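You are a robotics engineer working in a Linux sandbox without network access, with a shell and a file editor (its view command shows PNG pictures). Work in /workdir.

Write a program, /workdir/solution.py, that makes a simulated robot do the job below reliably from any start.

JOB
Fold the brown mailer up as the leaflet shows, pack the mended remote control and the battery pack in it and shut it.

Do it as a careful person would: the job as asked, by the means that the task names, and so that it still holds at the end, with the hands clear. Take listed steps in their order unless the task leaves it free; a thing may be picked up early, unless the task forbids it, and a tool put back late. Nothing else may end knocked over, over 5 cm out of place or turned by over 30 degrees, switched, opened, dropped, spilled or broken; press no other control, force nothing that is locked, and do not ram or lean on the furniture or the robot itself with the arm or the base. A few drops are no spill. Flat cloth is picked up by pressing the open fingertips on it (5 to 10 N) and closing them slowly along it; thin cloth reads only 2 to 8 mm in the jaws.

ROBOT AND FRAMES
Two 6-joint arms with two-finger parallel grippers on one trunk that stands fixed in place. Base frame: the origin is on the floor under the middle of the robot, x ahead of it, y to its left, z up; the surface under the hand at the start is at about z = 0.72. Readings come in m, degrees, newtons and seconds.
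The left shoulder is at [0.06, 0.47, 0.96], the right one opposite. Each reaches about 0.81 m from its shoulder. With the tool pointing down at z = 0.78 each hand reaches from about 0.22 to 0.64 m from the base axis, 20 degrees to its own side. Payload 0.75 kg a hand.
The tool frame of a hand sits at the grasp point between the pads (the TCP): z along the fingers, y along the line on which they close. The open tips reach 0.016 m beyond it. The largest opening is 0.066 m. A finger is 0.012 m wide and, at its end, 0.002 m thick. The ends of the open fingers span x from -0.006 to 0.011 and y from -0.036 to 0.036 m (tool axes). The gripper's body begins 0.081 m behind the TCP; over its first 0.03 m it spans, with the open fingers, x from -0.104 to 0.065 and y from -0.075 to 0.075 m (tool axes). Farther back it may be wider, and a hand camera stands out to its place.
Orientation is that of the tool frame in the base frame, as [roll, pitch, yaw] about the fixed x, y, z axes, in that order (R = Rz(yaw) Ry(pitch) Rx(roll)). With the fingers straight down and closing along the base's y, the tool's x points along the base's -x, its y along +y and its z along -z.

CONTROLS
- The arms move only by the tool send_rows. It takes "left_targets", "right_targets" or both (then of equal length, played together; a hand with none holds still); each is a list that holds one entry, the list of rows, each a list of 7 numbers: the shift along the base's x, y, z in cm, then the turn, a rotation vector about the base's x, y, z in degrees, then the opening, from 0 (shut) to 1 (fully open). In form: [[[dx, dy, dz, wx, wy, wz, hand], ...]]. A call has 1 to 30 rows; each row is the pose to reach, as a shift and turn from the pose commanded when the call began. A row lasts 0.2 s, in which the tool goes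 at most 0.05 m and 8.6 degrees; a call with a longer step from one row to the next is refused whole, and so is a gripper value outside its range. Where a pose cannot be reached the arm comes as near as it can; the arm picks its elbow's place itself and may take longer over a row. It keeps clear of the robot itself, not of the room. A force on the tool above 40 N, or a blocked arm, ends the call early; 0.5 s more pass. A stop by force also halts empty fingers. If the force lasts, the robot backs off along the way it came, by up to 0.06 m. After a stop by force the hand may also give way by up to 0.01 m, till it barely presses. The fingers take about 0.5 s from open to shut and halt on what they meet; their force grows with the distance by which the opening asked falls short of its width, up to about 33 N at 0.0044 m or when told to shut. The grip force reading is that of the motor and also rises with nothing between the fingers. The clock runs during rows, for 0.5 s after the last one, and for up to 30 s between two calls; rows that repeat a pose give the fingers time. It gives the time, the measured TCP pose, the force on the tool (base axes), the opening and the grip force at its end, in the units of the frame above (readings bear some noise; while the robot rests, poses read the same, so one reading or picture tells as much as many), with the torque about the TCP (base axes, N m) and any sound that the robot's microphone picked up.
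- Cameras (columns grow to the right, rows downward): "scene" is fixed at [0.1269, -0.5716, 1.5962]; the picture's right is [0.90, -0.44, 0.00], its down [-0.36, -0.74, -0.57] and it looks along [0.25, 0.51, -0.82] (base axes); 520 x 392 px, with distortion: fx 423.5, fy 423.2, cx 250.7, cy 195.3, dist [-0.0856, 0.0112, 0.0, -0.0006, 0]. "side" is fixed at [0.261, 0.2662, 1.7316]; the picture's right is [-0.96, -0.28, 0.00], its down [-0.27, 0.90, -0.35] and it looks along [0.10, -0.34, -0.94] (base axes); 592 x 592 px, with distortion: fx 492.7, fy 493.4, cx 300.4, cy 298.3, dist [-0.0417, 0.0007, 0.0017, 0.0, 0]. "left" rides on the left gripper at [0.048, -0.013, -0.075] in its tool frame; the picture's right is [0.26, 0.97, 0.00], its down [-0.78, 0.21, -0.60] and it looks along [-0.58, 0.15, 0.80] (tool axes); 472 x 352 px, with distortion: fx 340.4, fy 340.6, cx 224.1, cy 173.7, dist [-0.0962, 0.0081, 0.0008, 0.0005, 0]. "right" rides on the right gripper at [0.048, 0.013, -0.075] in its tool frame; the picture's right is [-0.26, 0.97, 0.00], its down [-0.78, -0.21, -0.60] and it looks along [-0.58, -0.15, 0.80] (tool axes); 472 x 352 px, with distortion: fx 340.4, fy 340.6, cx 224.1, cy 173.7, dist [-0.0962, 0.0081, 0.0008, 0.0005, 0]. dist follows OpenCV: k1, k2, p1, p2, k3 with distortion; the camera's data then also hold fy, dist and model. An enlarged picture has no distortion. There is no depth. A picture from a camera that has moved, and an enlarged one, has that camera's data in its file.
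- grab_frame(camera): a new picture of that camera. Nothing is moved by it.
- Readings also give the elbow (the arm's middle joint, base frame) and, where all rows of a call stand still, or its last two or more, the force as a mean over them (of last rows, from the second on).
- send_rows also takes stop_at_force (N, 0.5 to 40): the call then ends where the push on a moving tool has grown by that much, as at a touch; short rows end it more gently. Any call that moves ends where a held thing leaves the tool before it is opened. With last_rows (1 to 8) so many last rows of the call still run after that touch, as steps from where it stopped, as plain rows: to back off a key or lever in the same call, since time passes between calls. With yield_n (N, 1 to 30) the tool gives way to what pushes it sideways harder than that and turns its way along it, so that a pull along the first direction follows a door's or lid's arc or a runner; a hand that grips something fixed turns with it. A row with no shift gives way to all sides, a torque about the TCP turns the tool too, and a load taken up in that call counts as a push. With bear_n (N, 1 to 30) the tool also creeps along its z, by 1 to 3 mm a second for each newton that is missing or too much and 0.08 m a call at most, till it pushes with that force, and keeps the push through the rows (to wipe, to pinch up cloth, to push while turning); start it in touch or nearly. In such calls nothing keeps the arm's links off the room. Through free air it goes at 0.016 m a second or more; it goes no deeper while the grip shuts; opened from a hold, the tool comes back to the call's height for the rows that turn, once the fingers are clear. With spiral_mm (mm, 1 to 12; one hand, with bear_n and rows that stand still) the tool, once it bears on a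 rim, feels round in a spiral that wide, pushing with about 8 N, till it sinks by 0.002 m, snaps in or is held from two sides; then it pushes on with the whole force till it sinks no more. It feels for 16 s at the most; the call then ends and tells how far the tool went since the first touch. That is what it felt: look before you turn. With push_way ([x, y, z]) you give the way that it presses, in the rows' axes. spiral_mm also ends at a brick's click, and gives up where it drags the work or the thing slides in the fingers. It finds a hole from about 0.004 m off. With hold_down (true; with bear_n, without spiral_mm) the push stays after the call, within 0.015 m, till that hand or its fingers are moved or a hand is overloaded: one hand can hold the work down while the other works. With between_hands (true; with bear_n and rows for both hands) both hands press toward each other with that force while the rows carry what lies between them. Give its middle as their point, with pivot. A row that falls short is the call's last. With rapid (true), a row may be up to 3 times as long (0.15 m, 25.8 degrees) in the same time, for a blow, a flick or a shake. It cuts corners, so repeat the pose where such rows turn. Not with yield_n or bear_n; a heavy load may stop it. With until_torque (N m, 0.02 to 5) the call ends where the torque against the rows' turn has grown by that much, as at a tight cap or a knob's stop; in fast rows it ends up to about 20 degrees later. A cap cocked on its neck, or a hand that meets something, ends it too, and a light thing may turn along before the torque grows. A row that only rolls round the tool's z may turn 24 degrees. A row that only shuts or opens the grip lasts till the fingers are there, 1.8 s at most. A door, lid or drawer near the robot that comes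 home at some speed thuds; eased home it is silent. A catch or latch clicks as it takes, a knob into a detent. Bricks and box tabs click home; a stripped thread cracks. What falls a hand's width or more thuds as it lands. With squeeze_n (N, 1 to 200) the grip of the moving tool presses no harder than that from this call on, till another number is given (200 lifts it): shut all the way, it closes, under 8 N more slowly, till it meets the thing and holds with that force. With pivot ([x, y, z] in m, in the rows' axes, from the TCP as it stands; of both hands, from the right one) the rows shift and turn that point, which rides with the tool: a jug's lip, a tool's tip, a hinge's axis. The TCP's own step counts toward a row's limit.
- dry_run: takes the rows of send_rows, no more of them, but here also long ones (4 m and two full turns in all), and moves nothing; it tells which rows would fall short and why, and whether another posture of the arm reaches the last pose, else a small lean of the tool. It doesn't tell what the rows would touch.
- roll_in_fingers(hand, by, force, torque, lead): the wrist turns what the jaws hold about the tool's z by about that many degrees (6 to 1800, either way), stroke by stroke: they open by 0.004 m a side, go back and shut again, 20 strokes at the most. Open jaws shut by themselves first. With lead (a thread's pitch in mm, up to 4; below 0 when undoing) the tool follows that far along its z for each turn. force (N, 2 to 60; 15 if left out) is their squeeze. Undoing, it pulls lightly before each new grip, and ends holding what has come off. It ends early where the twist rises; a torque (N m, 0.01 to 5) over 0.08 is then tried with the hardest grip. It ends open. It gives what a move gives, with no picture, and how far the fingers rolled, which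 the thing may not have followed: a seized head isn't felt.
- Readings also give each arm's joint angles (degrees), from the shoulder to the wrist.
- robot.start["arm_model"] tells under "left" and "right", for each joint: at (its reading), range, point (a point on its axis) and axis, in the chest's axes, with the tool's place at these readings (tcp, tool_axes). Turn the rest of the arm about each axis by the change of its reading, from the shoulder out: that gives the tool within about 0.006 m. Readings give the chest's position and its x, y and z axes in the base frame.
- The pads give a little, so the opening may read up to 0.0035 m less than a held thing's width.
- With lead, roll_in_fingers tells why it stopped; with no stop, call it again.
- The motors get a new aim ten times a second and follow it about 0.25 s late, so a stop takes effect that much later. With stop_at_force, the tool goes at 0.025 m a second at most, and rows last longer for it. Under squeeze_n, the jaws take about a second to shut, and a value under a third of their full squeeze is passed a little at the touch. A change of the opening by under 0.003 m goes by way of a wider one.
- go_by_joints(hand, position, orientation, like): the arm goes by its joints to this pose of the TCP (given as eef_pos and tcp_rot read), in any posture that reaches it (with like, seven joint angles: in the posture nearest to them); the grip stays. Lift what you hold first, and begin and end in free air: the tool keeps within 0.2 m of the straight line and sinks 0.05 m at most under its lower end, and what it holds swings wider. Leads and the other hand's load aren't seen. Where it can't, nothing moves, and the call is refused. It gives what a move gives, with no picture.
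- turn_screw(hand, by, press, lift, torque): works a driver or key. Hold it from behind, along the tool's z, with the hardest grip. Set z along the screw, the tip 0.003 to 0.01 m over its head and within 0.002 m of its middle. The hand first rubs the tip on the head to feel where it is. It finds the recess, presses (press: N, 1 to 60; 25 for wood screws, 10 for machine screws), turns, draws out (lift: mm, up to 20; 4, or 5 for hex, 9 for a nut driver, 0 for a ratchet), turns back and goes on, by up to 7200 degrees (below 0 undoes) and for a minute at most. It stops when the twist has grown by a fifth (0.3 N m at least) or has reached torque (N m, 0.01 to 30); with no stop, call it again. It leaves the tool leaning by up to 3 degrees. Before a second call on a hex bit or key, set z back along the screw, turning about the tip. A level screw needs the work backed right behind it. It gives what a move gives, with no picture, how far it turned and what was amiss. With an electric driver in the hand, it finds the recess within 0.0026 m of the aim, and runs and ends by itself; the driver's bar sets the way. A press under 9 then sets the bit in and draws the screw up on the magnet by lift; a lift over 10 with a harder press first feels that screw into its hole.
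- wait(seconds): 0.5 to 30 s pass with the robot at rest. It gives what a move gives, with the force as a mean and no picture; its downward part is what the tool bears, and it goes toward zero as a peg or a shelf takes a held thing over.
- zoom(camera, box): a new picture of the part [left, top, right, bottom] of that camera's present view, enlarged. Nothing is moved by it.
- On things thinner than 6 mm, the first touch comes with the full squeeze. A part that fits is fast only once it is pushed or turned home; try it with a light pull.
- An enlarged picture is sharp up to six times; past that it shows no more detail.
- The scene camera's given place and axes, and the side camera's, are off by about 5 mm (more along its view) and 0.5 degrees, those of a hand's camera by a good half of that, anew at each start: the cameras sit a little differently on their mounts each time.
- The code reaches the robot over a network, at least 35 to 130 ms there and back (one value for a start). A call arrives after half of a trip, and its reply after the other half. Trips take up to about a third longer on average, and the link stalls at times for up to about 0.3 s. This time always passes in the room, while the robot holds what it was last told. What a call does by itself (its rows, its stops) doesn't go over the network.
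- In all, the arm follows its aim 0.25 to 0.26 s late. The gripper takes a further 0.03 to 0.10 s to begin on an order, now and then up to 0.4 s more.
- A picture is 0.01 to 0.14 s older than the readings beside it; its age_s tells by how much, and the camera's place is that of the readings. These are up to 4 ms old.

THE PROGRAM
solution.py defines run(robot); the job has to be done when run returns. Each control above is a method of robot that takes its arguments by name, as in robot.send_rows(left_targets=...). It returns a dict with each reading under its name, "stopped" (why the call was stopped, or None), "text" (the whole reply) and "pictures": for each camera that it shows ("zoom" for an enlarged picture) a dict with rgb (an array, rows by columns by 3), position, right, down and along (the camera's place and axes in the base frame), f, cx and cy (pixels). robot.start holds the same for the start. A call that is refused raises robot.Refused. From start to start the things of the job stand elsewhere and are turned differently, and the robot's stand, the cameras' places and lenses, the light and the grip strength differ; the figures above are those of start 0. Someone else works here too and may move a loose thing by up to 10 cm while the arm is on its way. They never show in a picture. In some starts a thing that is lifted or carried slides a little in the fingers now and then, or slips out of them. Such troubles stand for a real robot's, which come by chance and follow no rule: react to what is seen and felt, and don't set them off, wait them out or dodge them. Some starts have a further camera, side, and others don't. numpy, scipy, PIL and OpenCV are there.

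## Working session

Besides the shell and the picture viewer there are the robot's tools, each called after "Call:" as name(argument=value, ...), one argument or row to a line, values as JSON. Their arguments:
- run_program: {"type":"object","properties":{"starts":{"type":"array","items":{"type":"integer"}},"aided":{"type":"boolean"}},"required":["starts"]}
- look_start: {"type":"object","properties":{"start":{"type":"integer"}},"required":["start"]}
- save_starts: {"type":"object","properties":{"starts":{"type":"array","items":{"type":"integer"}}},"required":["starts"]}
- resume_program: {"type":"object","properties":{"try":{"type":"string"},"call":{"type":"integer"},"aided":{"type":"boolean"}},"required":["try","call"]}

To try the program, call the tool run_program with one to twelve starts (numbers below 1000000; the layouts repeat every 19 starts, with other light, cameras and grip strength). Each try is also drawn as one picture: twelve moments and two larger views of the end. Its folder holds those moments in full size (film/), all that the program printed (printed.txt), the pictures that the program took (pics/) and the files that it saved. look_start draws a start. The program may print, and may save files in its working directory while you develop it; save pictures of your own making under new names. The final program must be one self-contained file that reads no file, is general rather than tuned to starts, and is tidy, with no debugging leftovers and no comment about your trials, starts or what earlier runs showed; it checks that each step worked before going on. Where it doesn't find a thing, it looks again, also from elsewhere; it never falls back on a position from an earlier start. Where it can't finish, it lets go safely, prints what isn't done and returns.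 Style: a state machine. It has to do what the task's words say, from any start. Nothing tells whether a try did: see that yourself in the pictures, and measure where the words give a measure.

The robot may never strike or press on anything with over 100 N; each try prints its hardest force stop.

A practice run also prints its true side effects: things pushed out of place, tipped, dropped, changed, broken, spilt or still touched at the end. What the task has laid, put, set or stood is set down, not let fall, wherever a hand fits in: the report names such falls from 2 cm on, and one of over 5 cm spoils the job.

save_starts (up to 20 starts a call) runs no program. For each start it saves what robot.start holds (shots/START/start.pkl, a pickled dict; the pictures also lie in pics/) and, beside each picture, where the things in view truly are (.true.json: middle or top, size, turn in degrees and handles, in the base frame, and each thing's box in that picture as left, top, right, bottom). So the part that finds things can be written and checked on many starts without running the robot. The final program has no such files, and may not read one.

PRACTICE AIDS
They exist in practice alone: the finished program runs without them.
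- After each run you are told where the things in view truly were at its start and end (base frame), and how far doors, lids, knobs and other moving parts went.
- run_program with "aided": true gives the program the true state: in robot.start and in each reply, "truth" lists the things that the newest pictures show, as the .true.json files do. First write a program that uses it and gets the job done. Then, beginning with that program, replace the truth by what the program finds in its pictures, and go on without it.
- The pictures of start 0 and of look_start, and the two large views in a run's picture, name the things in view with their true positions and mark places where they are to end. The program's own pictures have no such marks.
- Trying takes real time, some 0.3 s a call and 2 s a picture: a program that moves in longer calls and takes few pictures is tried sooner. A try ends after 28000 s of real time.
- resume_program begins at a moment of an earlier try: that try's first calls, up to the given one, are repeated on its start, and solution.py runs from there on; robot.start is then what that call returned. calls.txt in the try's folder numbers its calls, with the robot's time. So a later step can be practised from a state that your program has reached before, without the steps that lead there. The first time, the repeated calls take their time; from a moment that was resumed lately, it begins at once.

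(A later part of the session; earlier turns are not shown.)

Call:
resume_program(
  try="022_start0",
  call=12,
  aided=true,
)

```text
start 0: the program ran to its end; ended at 307 s after 118 calls; force stops 0; side effects: none; picture: runs/058_start0/film.png
truly, at the start (base frame, m): brown mailer middle [0.339, 0.045, 0.721], turned -97.0 degrees; mended remote control middle [0.27, -0.321, 0.728], turned -86.0 degrees; brown mailer inside top [0.343, 0.044, 0.723], turned -97.0 degrees; battery pack middle [0.475, -0.362, 0.728], turned -88.0 degrees; brown mailer back wall middle [0.428, 0.034, 0.721], turned to -0.0 degrees (shut 90.0, open 0.0); brown mailer front wall middle [0.25, 0.055, 0.721], turned to 0.0 degrees (shut 90.0, open 0.0); brown mailer left outer wall middle [0.354, 0.173, 0.721], turned to -0.0 degrees (shut 90.0, open 0.0); brown mailer right outer wall middle [0.324, -0.083, 0.721], turned to -0.0 degrees (shut 90.0, open 0.0); brown mailer left back ear middle [0.441, 0.155, 0.721], turned to 0.0 degrees (shut 90.0, open 0.0); brown mailer right back ear middle [0.412, -0.086, 0.721], turned to 0.0 degrees (shut 90.0, open 0.0); brown mailer left front ear middle [0.265, 0.175, 0.721], turned to -0.0 degrees (shut 90.0, open 0.0); brown mailer left wall top middle [0.358, 0.206, 0.721], turned to 0.0 degrees (shut 90.0, open 0.0); brown mailer right front ear middle [0.237, -0.065, 0.721], turned to -0.0 degrees (shut 90.0, open 0.0); brown mailer lid middle [0.515, 0.024, 0.721], turned to -0.0 degrees (shut 90.0, open 0.0); brown mailer right wall top middle [0.32, -0.117, 0.721], turned to 0.0 degrees (shut 90.0, open 0.0); brown mailer right inner wall middle [0.316, -0.15, 0.721], turned to 0.0 degrees (shut 90.0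, open 0.0)
truly, at the end (base frame, m): brown mailer middle [0.38, -0.006, 0.723], turned -92.0 degrees; mended remote control middle [0.27, -0.321, 0.728], turned -86.0 degrees; brown mailer inside top [0.384, -0.006, 0.724], turned -92.0 degrees; battery pack middle [0.475, -0.362, 0.728], turned -88.0 degrees; brown mailer right inner wall middle [0.375, -0.201, 0.732], turned to -1.1 degrees (shut 90.0, open 0.0); brown mailer left inner wall middle [0.387, 0.189, 0.733], turned to -0.9 degrees (shut 90.0, open 0.0); brown mailer right wall top middle [0.375, -0.169, 0.724], turned to 14.8 degrees (shut 90.0, open 0.0); brown mailer left wall top middle [0.385, 0.157, 0.724], turned to 16.2 degrees (shut 90.0, open 0.0); brown mailer right outer wall middle [0.376, -0.135, 0.723], turned to 0.0 degrees (shut 90.0, open 0.0); brown mailer left outer wall middle [0.384, 0.123, 0.723], turned to -0.0 degrees (shut 90.0, open 0.0); brown mailer left front ear middle [0.349, 0.095, 0.754], turned to 78.3 degrees (shut 90.0, open 0.0); brown mailer right front ear middle [0.343, -0.106, 0.754], turned to 77.6 degrees (shut 90.0, open 0.0); brown mailer right back ear middle [0.465, -0.13, 0.722], turned to 0.3 degrees (shut 90.0, open 0.0); brown mailer left back ear middle [0.472, 0.112, 0.722], turned to 0.3 degrees (shut 90.0, open 0.0); brown mailer right lid wing middle [0.555, -0.121, 0.722], turned to 0.8 degrees (shut 90.0, open 0.0); brown mailer left lid wing middle [0.562, 0.098, 0.722], turned to 0.1 degrees (shut 90.0, open 0.0)
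truly, parts that move: brown mailer back wall turns from 90 (shut) to 0 (open) degrees: -0 at the start, -0 to 2 on the way, 1.9 at the end; brown mailer front wall turns from 90 (shut) to 0 (open) degrees: 0 at the start, 0 to 146 on the way, 86.8 at the end; brown mailer left outer wall turns from 90 (shut) to 0 (open) degrees: -0 at the start, -0.2 to 0.8 on the way, -0 at the end; brown mailer right outer wall turns from 90 (shut) to 0 (open) degrees: -0 at the start, -0.2 to 0.3 on the way, 0 at the end; brown mailer left back ear turns from 90 (shut) to 0 (open) degrees: 0 at the start, 0 to 0.4 on the way, 0.3 at the end; brown mailer right back ear turns from 90 (shut) to 0 (open) degrees: 0 at the start, 0 to 0.5 on the way, 0.3 at the end; brown mailer left front ear turns from 90 (shut) to 0 (open) degrees: -0 at the start, -26.9 to 147.4 on the way, 78.3 at the end; brown mailer left wall top turns from 90 (shut) to 0 (open) degrees: 0 at the start, 0 to 42.8 on the way, 16.2 at the end
14.8] miss [ 0.3 -6.2 -3.5] F [-0.3  1.3  1.4] op 27.9 | front=86 back=2 lid~-1 Lt=1 382.7 z1
above l tip [23.1 38.4 47.9] miss [-1.9  1.1  2.4] F [-3.9  4.8 -2.4] op 0.0 | front=86 back=2 lid=-1 Lt=1 384.3 z2
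press l tip [38.4  8.8  6.4] miss [ 13.4 -10.4 -22.5] F [-1.9  2.6  8.8] op 0.0 | front=86 back=2 lid=-1 Lt=1 383.9 z0
back r tip [172.5  47.1 196.3] miss [ 0.5 -0.   0. ] F [-1.1  4.3 -2.1] op 53.1 | front~86 back=2 lid=-1 Lt=1 383.9 z2
MARK e 177.8
  0 r tip [61.9 33.4 15.1] miss [-2.9  5.6  2.1] F [ 3.1 -2.7  2.7] op 0.2 | front=86 back=2 Rfe=-12 Lfe=-12 383.9 z1
ear r tip [145.9  22.   26.8] miss [-1.2  0.2 -1.2] F [-1.3  3.5 -3.5] op 0.2 | front=86 back~2 Rfe=-12 Lfe=-12 383.9 z1
  0 r tip [ 62.9 -32.   12.3] miss [-1.9 -4.2 -0.7] F [ 1.9 -1.2  1.8] op 0.2 | front=83 back=2 Rfe=146 Lfe=-12 384.0 z1
ear r tip [146.7 -22.6  28.1] miss [-0.4 -0.8  0.1] F [-1.5  1.9 -3.5] op 0.2 | front=83 back~2 Rfe=78 Lfe=-12 384.0 z1
  0 l tip [64.7 31.9 14.1] miss [-0.1  4.   1.1] F [ 2.8 -4.1  1.4] op 0.0 | front=83 back=2 Rfe=78 Lfe=-12 384.3 z1
ear l tip [147.1  23.9  28. ] miss [ 0.1  2.2 -0. ] F [-1.4  2.6 -2.5] op 0.0 | front=83 back~2 Rfe=78 Lfe=-12 384.3 z1
  0 l tip [ 63.4 -32.5  12.7] miss [-1.4 -4.7 -0.3] F [ 3.  -2.1  2.4] op 0.0 | front=83 back=2 Rfe=78 Lfe=147 384.2 z1
ear l tip [147.6 -20.5  28.3] miss [0.5 1.2 0.3] F [-1.5  2.4 -4. ] op 0.0 | front=83 back~2 Rfe=78 Lfe=78 384.2 z1
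front in l tip [ 26.1 -41.4  49.8] miss [ 1.1 -0.2 -0.7] F [ 3.5 -6.   1.6] op 30.5 | front=92 back=2 Rfe=78 Lfe=78 385.1 z1
front off l tip [ 50.9 -56.7 108.8] miss [0.9 1.7 0.4] F [-2.6  2.2 -2.5] op 35.8 | front=87 back=2 Rfe=78 Lfe=78 385.3 z1
back in l tip [75.2 56.  45.2] miss [-2.8 -4.6  1.3] F [-1.9  5.  -2.9] op 0.0 | front~87 back=2 Rfe=78 Lfe=78 385.3 z1
back off l tip [201.  113.6  77.4] miss [1.  3.6 2.4] F [-1.6  6.  -3.3] op 0.0 | front=87 back~2 Rfe=78 Lfe~78 385.4 z1
front~87 back~2 lid~-1 Rfe=78 Rw=1 Rt=1 Lfe=78 Lt=1 | 385.5 -5.7 -90.9 z2 t1
MARK g 264.6
    61.3 front=87 back=2 lid~-1 Rt=17 Ri=12 Lt=1 383.7 z0
    58.9 front=87 back=2 lid~-1 Rt=40 Ri=13 Lt=1 383.6 z0
pinch side True 62.5 58.9 front=87 back=2 lid~-1 Rt=15 Ri=-1 Lt=1 383.7 z2
    58.8 front=87 back=2 lid~-1 Rt=15 Ri=-1 Lt=18 Li=12 379.4 z0
    56.2 front=87 back=2 lid~-1 Rt=15 Ri=-1 Lt=43 Li=12 379.3 z0
pinch side True 59.6 56.2 front=87 back=2 lid~-1 Rt=15 Ri=-1 Lt=16 Li=-1 380.1 z2
front~87 back~2 lid~-1 Rfe=78 Rw=1 Rt=15 Ri=-1 Lfe=78 Lt=16 Li=-1 | 380.1 -6.0 -91.8 z2 t1
MARK h 306.6
```

```bash
cd /workdir; head -22 runs/058_start0/printed.txt | cut -c1-160
```

```text
    44.3 326.0 3.7 z1
    43.2 324.8 z1
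pinch back False 60.7 43.2 324.2 z0
    43.5 329.2 z1
    42.6 329.1 z1
pinch back False 61.6 42.6 328.3 z1
    44.3 back=2 334.0 z1
    43.6 back=2 334.2 z1
pinch back False 61.9 43.6 back=2 332.9 z1
up r tip [ 60.5 139.  177.4] miss [-0.4 -0.1 -0.3] F [ 1.9 -2.2  2.4] op 27.8 | back=2 332.8 z0
back1 back=2 378.1 z1
    59.1 front=23 back=2 374.4 z0
    58.5 front=41 back=2 374.4 z0
pinch front True 60.1 58.5 front=15 back=2 376.1 z1
MARK d 101.9
150 r tip [24.6 -9.1 26.7] miss [-0.4 -4.8 -0.6] F [-4.7 -2.  13.9] op 26.3 | front=146 back=2 lid=-1 382.6 z0
front front=86 back=2 lid~-1 383.0 z2
over r tip [  65.7 -104.2  114.8] miss [ 0.3 -6.2 -3.5] F [-0.3  1.3  1.4] op 27.9 | front=86 back=2 lid~-1 Lt=1 382.7 z1
above l tip [23.1 38.4 47.9] miss [-1.9  1.1  2.4] F [-3.9  4.8 -2.4] op 0.0 | front=86 back=2 lid=-1 Lt=1 384.3 z2
press l tip [38.4  8.8  6.4] miss [ 13.4 -10.4 -22.5] F [-1.9  2.6  8.8] op 0.0 | front=86 back=2 lid=-1 Lt=1 383.9 z0
back r tip [172.5  47.1 196.3] miss [ 0.5 -0.   0. ] F [-1.1  4.3 -2.1] op 53.1 | front~86 back=2 lid=-1 Lt=1 383.9 z2
MARK e 177.8
```

```bash
cd /workdir && ls dev src runs | head -150
```

```text
dev:
a3.py
a3b.py
a3c.py
a3d.py
a4.py
a5.py
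cal0.py
dry.py
e1.py
e10.py
e11.py
e12.py
e13.py
e14.py
e15.py
e16.py
e17.py
e18.py
e19.py
e2.py
e20.py
e21.py
e22.py
e23.py
e24.py
e25.py
e26.py
e27.py
e28.py
e29.py
e3.py
e30.py
e31.py
e32.py
e33.py
e34.py
e35.py
e36.py
e37.py
e4.py
e5.py
e6.py
e7.py
e8.py
e9.py
flat.py
g1.py
g2.py
g3.py
g4.py
g5.py
g6.py
g7.py
g8.py
g9.py
geo.py
geo0.py
kin.py
mk.py
mk.sh
mont.py
prim.py
prim_old.py
rect.py
x2.py
x3.py
xlib.py

runs:
002_start2
003_start10
004_start0
005_start0
006_start0
007_start0
008_start0
009_start0
010_start0
011_start0
012_start0
013_start0
014_start0
015_start0
016_start0
017_start0
018_start0
019_start0
020_start0
021_start0
022_start0
023_start0
024_start0
025_start0
026_start0
027_start0
028_start0
029_start0
030_start0
031_start0
032_start0
033_start0
034_start0
035_start0
036_start0
037_start0
038_start0
039_start0
040_start0
041_start0
042_start0
043_start0
044_start0
045_start0
046_start0
047_start0
048_start0
049_start0
050_start0
051_start0
052_start0
053_start0
054_start0
055_start0
056_start0
057_start0
058_start0

src:
a_base.py
b_model.py
c_move.py
```

```bash
cd /workdir && cat src/a_base.py src/b_model.py src/c_move.py
```

```text
import numpy as np
import cv2
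from scipy.spatial.transform import Rotation

TABLE = 0.72
HANDS = ("left", "right")
X, Y, Z = np.eye(3)


class Trouble(Exception):
    """A step did not work out."""


# ---------------------------------------------------------------- geometry

def unit(v):
    v = np.asarray(v, float)
    return v / np.linalg.norm(v)


def spin(vector):
    """Rotation matrix of a rotation vector in radians."""
    return cv2.Rodrigues(np.asarray(vector, float))[0]


def turn(axis, degrees):
    return spin(np.asarray(axis, float) * np.radians(degrees))


def log_turn(R):
    return Rotation.from_matrix(R).as_rotvec()


def tool_axes(along, closing):
    """Tool frame with the fingers along one direction, closing along another."""
    z = unit(along)
    y = unit(closing - z * np.dot(closing, z))
    return np.column_stack([np.cross(y, z), y, z])


def rot_z(a):
    c, s = np.cos(a), np.sin(a)
    return np.array([[c, -s, 0], [s, c, 0], [0, 0, 1.0]])


def rot_y(a):
    c, s = np.cos(a), np.sin(a)
    return np.array([[c, 0, s], [0, 1.0, 0], [-s, 0, c]])


def wrap(a):
    return (a + np.pi) % (2 * np.pi) - np.pi


DOWN = tool_axes(-Z, Y)


# ---------------------------------------------------------------- the arms

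UPPER_ARM = np.array([0.05955, 0.0, 0.3])
FOREARM, HAND_LENGTH = 0.3, 0.1997
TIP = np.array([0.0025, 0.0, 0.016])        # middle of the fingertips, from the TCP
FULL_OPENING = 0.066
JOINT_LOW = np.radians([-175, -104, 2, -175, -105, -175])
JOINT_HIGH = np.radians([175, 70, 178, 175, 126, 175])
STIFFNESS = np.array([80.0, 280.0, 160.0, 25.0, 60.0, 10.0])        # N m per radian
SAG = np.radians([0, 0.125, 0.115, 0.85, 0.5, 0])                    # per N m of weight
SLACK = np.radians([0.28, 0.17, 0.42, 0.17, 0.15, 0.35])             # friction band
SLACK_PER_LOAD = np.radians([0, 0.062, 0, 0, 0, 0])


class Arm:
    """One arm: its kinematics, their calibration and its friction."""

    def __init__(self, name, reply):
        self.name = name
        self.side = 1 if name == "left" else -1
        self.signs = np.array([-1, 1, 1, -1, 1, -1]) if name == "left" else np.ones(6)
        self.shoulder = np.array([0.06, 0.47 * self.side, 0.96])
        self.offsets, self.stand, self.mount = np.zeros((3, 6))
        self.leaning = np.zeros(6)      # which way each joint last moved
        self.trim = np.zeros(6)         # correction learnt from the readings
        self.push = np.zeros(3)
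        self.grip = 1.0
        self.lost = True                # the commanded pose is known only roughly
        self.read(reply)
        self.goal = self.q.copy()
        self.aim = self.chain(self.q)[:2]

    def read(self, reply):
        name = self.name
        rough = np.radians(reply[name + "_joint angles"])[[0, 1, 3, 4, 5, 6]] * self.signs
        self.tcp = np.array(reply[name + "_eef_pos"], float)
        self.axes = Rotation.from_euler("xyz", reply[name + "_tcp_rot"], degrees=True).as_matrix()
        fine = self.solve(self.tcp, self.axes, rough)
        self.q = fine if fine is not None and np.abs(fine - rough).max() < 0.02 else rough
        self.opening = reply[name + "_opening"]
        self.force = np.array(reply[name + "_wrist_force"], float)

    def chain(self, q):
        """TCP, tool axes, and a point and the axis of each joint."""
        waist = rot_z(q[0])
        upper = waist @ rot_y(q[1])
        fore = upper @ rot_y(q[2])
        rolled = fore @ rot_z(q[3])
        R = rolled @ rot_y(q[4]) @ rot_z(q[5])
        elbow = self.shoulder + upper @ UPPER_ARM
        wrist = elbow + fore[:, 2] * FOREARM
        points = np.array([self.shoulder, self.shoulder, elbow, wrist, wrist, wrist])
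        axes = np.array([Z, waist[:, 1], waist[:, 1], fore[:, 2], rolled[:, 1], R[:, 2]])
        return wrist + R[:, 2] * HAND_LENGTH, R, points, axes

    def solve(self, tcp, R, near=None):
        """Joint angles for a TCP pose, or None where it is out of reach."""
        w = tcp - R[:, 2] * HAND_LENGTH - self.shoulder
        upper, kink = np.linalg.norm(UPPER_ARM), np.arctan2(UPPER_ARM[0], UPPER_ARM[2])
        c = (w @ w - upper ** 2 - FOREARM ** 2) / (2 * upper * FOREARM)
        if abs(c) > 1:
            return None
        bend = np.arccos(c)
        lift = np.arctan2(np.hypot(w[0], w[1]), w[2]) - np.arctan2(FOREARM * np.sin(bend), upper + FOREARM * c)
        waist = np.arctan2(w[1], w[0])
        M = (rot_z(waist) @ rot_y(lift + bend)).T @ R
        q = np.array([waist, lift - kink, bend + kink, np.arctan2(M[1, 2], M[0, 2]),
                      np.arccos(np.clip(M[2, 2], -1, 1)), np.arctan2(M[2, 1], -M[2, 0])])
        if near is not None:
            other = np.r_[q[:3], wrap(q[3] + np.pi), -q[4], wrap(q[5] + np.pi)]
            if np.abs(other - near).sum() < np.abs(q - near).sum():
                return other
        return q

    def pose(self, q=None):
        """True place of the fingertips and true tool axes."""
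        tcp, R = self.chain((self.q if q is None else q) + self.offsets)[:2]
        tilt = spin(self.stand[3:])
        return self.shoulder + self.stand[:3] + tilt @ (tcp + R @ TIP - self.shoulder), tilt @ R

    def joints_for(self, tip, R):
        """Readings at which the fingertips truly have this pose, or None."""
        tilt = spin(self.stand[3:]).T
        q = self.solve(self.shoulder + tilt @ (tip - R @ TIP - self.shoulder - self.stand[:3]), tilt @ R)
        return None if q is None else q - self.offsets

    def room(self, tip, R):
        """Degrees left to the nearest joint limit or to the stretched wrist."""
        q = self.joints_for(tip, R)
        if q is None:
            return -90.0
        return np.degrees(min((q - JOINT_LOW).min(), (JOINT_HIGH - q).min(), q[4] - 0.1, q[2] - 0.35))

    def weight(self, q):
        """Torque of the arm's own weight on each joint."""
        _, R, points, axes = self.chain(q)
        elbow, wrist = points[2], points[3]
        torque = np.zeros(6)
        for mass, centre, n in ((0.97, 0.3 * self.shoulder + 0.7 * elbow, 2), (0.85, 0.6 * elbow + 0.4 * wrist, 3),
                                (0.45, 0.25 * elbow + 0.75 * wrist, 4), (0.72, wrist + R @ [-0.01, 0, 0.1], 6)):
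            arm = centre - points[:n]
            torque[:n] += 9.81 * mass * (arm[:, 0] * axes[:n, 1] - arm[:, 1] * axes[:n, 0])
        return torque

    def jacobian(self, q):
        tcp, R, points, axes = self.chain(q)
        return np.cross(axes, tcp + R @ TIP - points).T

    def command(self, q, push):
        """TCP pose to ask for, so that the arm comes to rest at q and pushes with this force."""
        load, effort = self.weight(q), self.jacobian(q).T @ push
        self.leaning = np.clip(self.leaning + (q - self.goal) / np.radians(0.15), -1, 1)
        self.goal, self.push = q, push
        self.slack = SLACK + SLACK_PER_LOAD * np.abs(load - effort)
        return self.chain(q - SAG * load + self.slack * self.leaning + self.trim + effort / STIFFNESS)[:2]

    def miss(self):
        """Where the fingertips are, from where they were to go."""
        return self.pose()[0] - self.pose(self.goal)[0]

    def correct(self):
        """Trim the command by what the joints fell short."""
        short = self.goal - self.q
        wrong = np.abs(short) > np.radians([0.07, 0.07, 0.08, 0.25, 0.2, 0.5])
        back = wrong & (short * self.leaning < 0)
        self.leaning = np.where(back, np.sign(short), self.leaning)
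        self.trim += np.where(wrong, short, 0) - 0.6 * back * self.slack * np.sign(short)
        self.trim = np.clip(self.trim, -0.025, 0.025)


class Way:
    """Rows for one hand, built piece by piece from where it was last sent."""

    def __init__(self, arm):
        self.arm = arm
        self.q, self.grip, self.push = arm.goal, arm.grip, arm.push
        self.tip, self.R = arm.pose(arm.goal)
        self.rows = []

    def add(self, q):
        if q is None or (q < JOINT_LOW).any() or (q > JOINT_HIGH).any() or np.abs(q - self.q).max() > 1.0:
            raise Trouble("the %s arm cannot reach there" % self.arm.name)
        (first, before), (last, after) = self.arm.chain(self.q)[:2], self.arm.chain(q)[:2]
        n = int(max(np.linalg.norm(last - first) / 0.09, np.linalg.norm(log_turn(after @ before.T)) / 0.33)) + 1
        self.rows += [(self.q + (q - self.q) * (k + 1) / n, self.grip, self.push) for k in range(n)]
        self.q = q

    def to(self, tip=None, R=None, grip=None, push=None, step=0.025, degrees=6.0):
        """Go straight to a pose of the fingertips."""
        tip = self.tip if tip is None else np.asarray(tip, float)
        R = self.R if R is None else R
        start, end = self.push, self.push if push is None else np.asarray(push, float)
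        self.grip = self.grip if grip is None else grip
        about = log_turn(R @ self.R.T)
        n = int(max(np.linalg.norm(tip - self.tip) / step, np.degrees(np.linalg.norm(about)) / degrees) + 0.999) or 1
        for s in np.arange(1, n + 1) / n:
            self.push = start + (end - start) * s
            self.add(self.arm.joints_for(self.tip + (tip - self.tip) * s, spin(about * s) @ self.R))
        self.tip, self.R = tip, R
        return self

    def by(self, shift, **more):
        return self.to(self.tip + shift, **more)

    def stay(self, rows=1):
        for _ in range(rows):
            self.add(self.q)
        return self

    def swing(self, tip, R, grip=None):
        """Go to a pose through free air, the fingertips straight, the wrist by its joints."""
        tip = np.asarray(tip, float)
        first, last = self.q, self.arm.joints_for(tip, R)
        if last is None:
            raise Trouble("the %s arm cannot reach there" % self.arm.name)
        self.grip = self.grip if grip is None else grip
        n = int(max(np.linalg.norm(tip - self.tip) / 0.06, np.abs(last - first).max() / 0.24) + 2)
        for s in np.arange(1, n + 1) / n:
            s = 0.5 * s + 0.25 * (1 - np.cos(np.pi * s))
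            q = first + (last - first) * s
            for _ in range(3):
                error = self.tip + (tip - self.tip) * s - self.arm.pose(q)[0]
                q[:3] += np.linalg.lstsq(self.arm.jacobian(q)[:, :3], error, rcond=1e-2)[0]
            self.add(q)
        self.tip, self.R = tip, R
        return self


class Body:
    """Both arms, and the calls that move them."""

    def __init__(self, robot):
        self.robot = robot
        self.arms = {name: Arm(name, robot.start) for name in HANDS}
        self.left, self.right = self.arms["left"], self.arms["right"]
        self.reply = robot.start
        self.clicks = 0

    def take(self, reply):
        self.reply = reply
        for arm in self.arms.values():
            arm.read(reply)
        self.clicks += reply["text"].lower().count("click")

    def place(self, arm, tip, R):
        """Go by the joints; after it the commanded pose is known exactly."""
        q = arm.joints_for(np.asarray(tip, float), R)
        tcp, R = arm.chain(q)[:2]
        like = np.insert(np.degrees(q * arm.signs), 2, 0.0)
        self.take(self.robot.go_by_joints(hand=arm.name, position=tcp.tolist(), like=like.tolist(),
                                          orientation=Rotation.from_matrix(R).as_euler("xyz", degrees=True).tolist()))
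        arm.aim, arm.goal, arm.push, arm.lost = (tcp, R), arm.q.copy(), np.zeros(3), False

    def play(self, *ways, **options):
        """Send the rows of one or two hands; tell whether they ran to their end."""
        count = max(len(way.rows) for way in ways)
        for way in ways:
            way.stay(count - len(way.rows))
        for first in range(0, count, 30):
            targets, aims, long_rows = {}, {}, False
            for way in ways:
                arm, rows = way.arm, []
                before = arm.aim
                for q, grip, push in way.rows[first:first + 30]:
                    tcp, R = arm.command(q, push)
                    rows.append([*((tcp - arm.aim[0]) * 100), *np.degrees(log_turn(R @ arm.aim[1].T)), grip])
                    long_rows |= np.linalg.norm(tcp - before[0]) > 0.049
                    long_rows |= np.linalg.norm(log_turn(R @ before[1].T)) > 0.148
                    before, arm.grip = (tcp, R), grip
                targets[arm.name + "_targets"] = [np.array(rows).tolist()]
                aims[arm] = before
            if long_rows:
                targets["rapid"] = True
            self.take(self.robot.send_rows(**targets, **options))
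            for arm, aim in aims.items():
                arm.aim = aim
            fell_short = "out of reach" in self.reply["text"]
            if self.reply["stopped"] or fell_short:
                print("stopped:", self.reply["stopped"] or "out of reach")
                for arm in aims:
                    arm.aim, arm.goal, arm.push = (arm.tcp, arm.axes), arm.q.copy(), np.zeros(3)
                    arm.leaning, arm.trim = np.zeros((2, 6))
                    arm.lost = True
                return False
        return True

    def settle(self, *arms, within=0.001, tries=3):
        """Bring hands that stand in free air closely to where they were sent."""
        for _ in range(tries):
            off = [arm for arm in arms if np.linalg.norm(arm.miss()) > within]
            if not off:
                return
            for arm in off:
                arm.correct()
            self.play(*[Way(arm).stay() for arm in off])

    def go(self, *ways, within=0.0015):
        """Play rows that end in free air, and settle there."""
        for way in ways:
            way.arm.trim *= 0.5
        if not self.play(*ways):
            raise Trouble("a hand met something on its way")
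        self.settle(*[way.arm for way in ways], within=within)


# ---------------------------------------------------------------- the mailer
# Millimetres in the mailer's frame: x to its right, y toward the lid, z up from the table.

CARD = 3.0
WALL_Y, EAR_X, SIDE_X, TOP_X, INNER_X, RIM_X = 59.0, 95.0, 98.2, 159.4, 166.1, 224.5
LID_Y, WING_X, FLAP_Y = 120.0, 87.0, 234.0


def mirrored(half):
    return half + [(-x, y) for x, y in half[::-1]]


def mailer_panels():
    """Each panel's parent, a point of its crease, its outward direction and its outline when flat."""
    panels = {
        "base": (None, None, None, mirrored([(SIDE_X, -WALL_Y), (SIDE_X, WALL_Y)])),
        "front": ("base", (0, -WALL_Y), -Y, mirrored(
            [(0.1, -109.5), (5.5, -111), (9.2, -114.5), (10.6, -120), (EAR_X, -120), (EAR_X, -WALL_Y)])),
        "back": ("base", (0, WALL_Y), Y, mirrored([(EAR_X, WALL_Y), (EAR_X, LID_Y)])),
        "lid": ("back", (0, LID_Y), Y, mirrored([(87.5, LID_Y), (87.5, FLAP_Y)])),
        "flap": ("lid", (0, FLAP_Y), Y, mirrored(
            [(82.3, FLAP_Y), (82.3, 267), (80.5, 275), (76, 282), (69, 287), (61, 288.7)]))}
    ear = [(EAR_X, 61.8), (146, 61.8), (149.3, 65.5), (149.3, 102.3), (125, 115.7), (EAR_X, 118.3)]
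    wing = [(87.5, 122.5), (95.5, 124), (104, 128), (113, 135), (121.5, 144.5), (130, 156.5), (138.8, 171),
            (138.8, 209.5), (87.5, 227.5)]
    inner = [(INNER_X, -56.3), (RIM_X, -53.3), (RIM_X, -42.5), (227.5, -40), (227.5, -22), (RIM_X, -19.5)]
    inner += [(x, -y) for x, y in inner[::-1]]
    outer = [(SIDE_X, -60.5), (TOP_X, -60.5), (TOP_X, 60.5), (SIDE_X, 60.5)]
    top = [(TOP_X, -56.5), (INNER_X, -56.5), (INNER_X, 56.5), (TOP_X, 56.5)]
    for s in (1, -1):
        for name, parent, x, outline in (
                ("front ear", "front", EAR_X, [(x, -y) for x, y in ear[::-1]]), ("back ear", "back", EAR_X, ear),
                ("wing", "lid", WING_X, wing), ("outer", "base", SIDE_X, outer),
                ("top", ("outer", s), TOP_X, top), ("inner", ("top", s), INNER_X, inner)):
            panels[name, s] = (parent, (s * x, 0), s * X, [(s * u, v) for u, v in outline[::s]])
    return panels


PANELS = mailer_panels()


def panel_frames(angles):
    """For each panel, the turn and shift that take it from the flat blank to where it is."""
    frames = {"base": (np.eye(3), np.zeros(3))}
    for name, (parent, point, outward, _) in PANELS.items():
        if parent:
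            R, t = frames[parent]
            bend, hinge = turn(np.cross(outward, Z), angles.get(name, 0.0)), np.array([*point, CARD / 2])
            frames[name] = (R @ bend, t + R @ (hinge - bend @ hinge))
    return frames


class Mailer:
    """Where the mailer lies and how far each of its creases is folded."""

    def __init__(self, x, y, yaw):
        self.put(x, y, yaw)
        self.angles = {}

    def put(self, x, y, yaw):
        self.origin, self.yaw, self.axes = np.array([x, y, TABLE]), yaw, turn(Z, yaw)

    def at(self, point):
        return self.origin + np.asarray(point, float) @ self.axes.T / 1000

    def within(self, point):
        return (np.asarray(point, float) - self.origin) @ self.axes * 1000


def stance(bearing, elevation, roll):
    """Axes of the right hand in the mailer's frame.

    The wrist lies at that bearing (0 to the right, 90 toward the lid) and elevation from the fingertips.
    With roll 0 the large camera is on top, with roll 90 toward the lid.
    """
    return turn(Z, bearing) @ turn(Y, -elevation) @ turn(X, -roll) @ tool_axes(-X, -Y)


class Stroke(Way):
    """A way given in the mailer's frame for the right hand; the left hand takes its mirror image."""

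    def __init__(self, arm, mailer):
        super().__init__(arm)
        self.mailer = mailer
        self.frame = mailer.axes @ np.diag([-arm.side, 1.0, 1.0])
        self.flip = np.diag([1.0, -arm.side, 1.0])

    def local(self, tip):
        return (tip - self.mailer.origin) @ self.frame * 1000

    def world(self, point, axes):
        tip = self.tip if point is None else self.mailer.origin + self.frame @ point / 1000
        return tip, self.R if axes is None else self.frame @ axes @ self.flip

    def move(self, point=None, axes=None, push=None, step=25.0, **more):
        push = None if push is None else self.frame @ push
        return self.to(*self.world(point, axes), push=push, step=step / 1000, **more)

    def shift(self, by, **more):
        return self.move(self.local(self.tip) + by, **more)

    def fly(self, point, axes, grip=None):
        return self.swing(*self.world(point, axes), grip)
```

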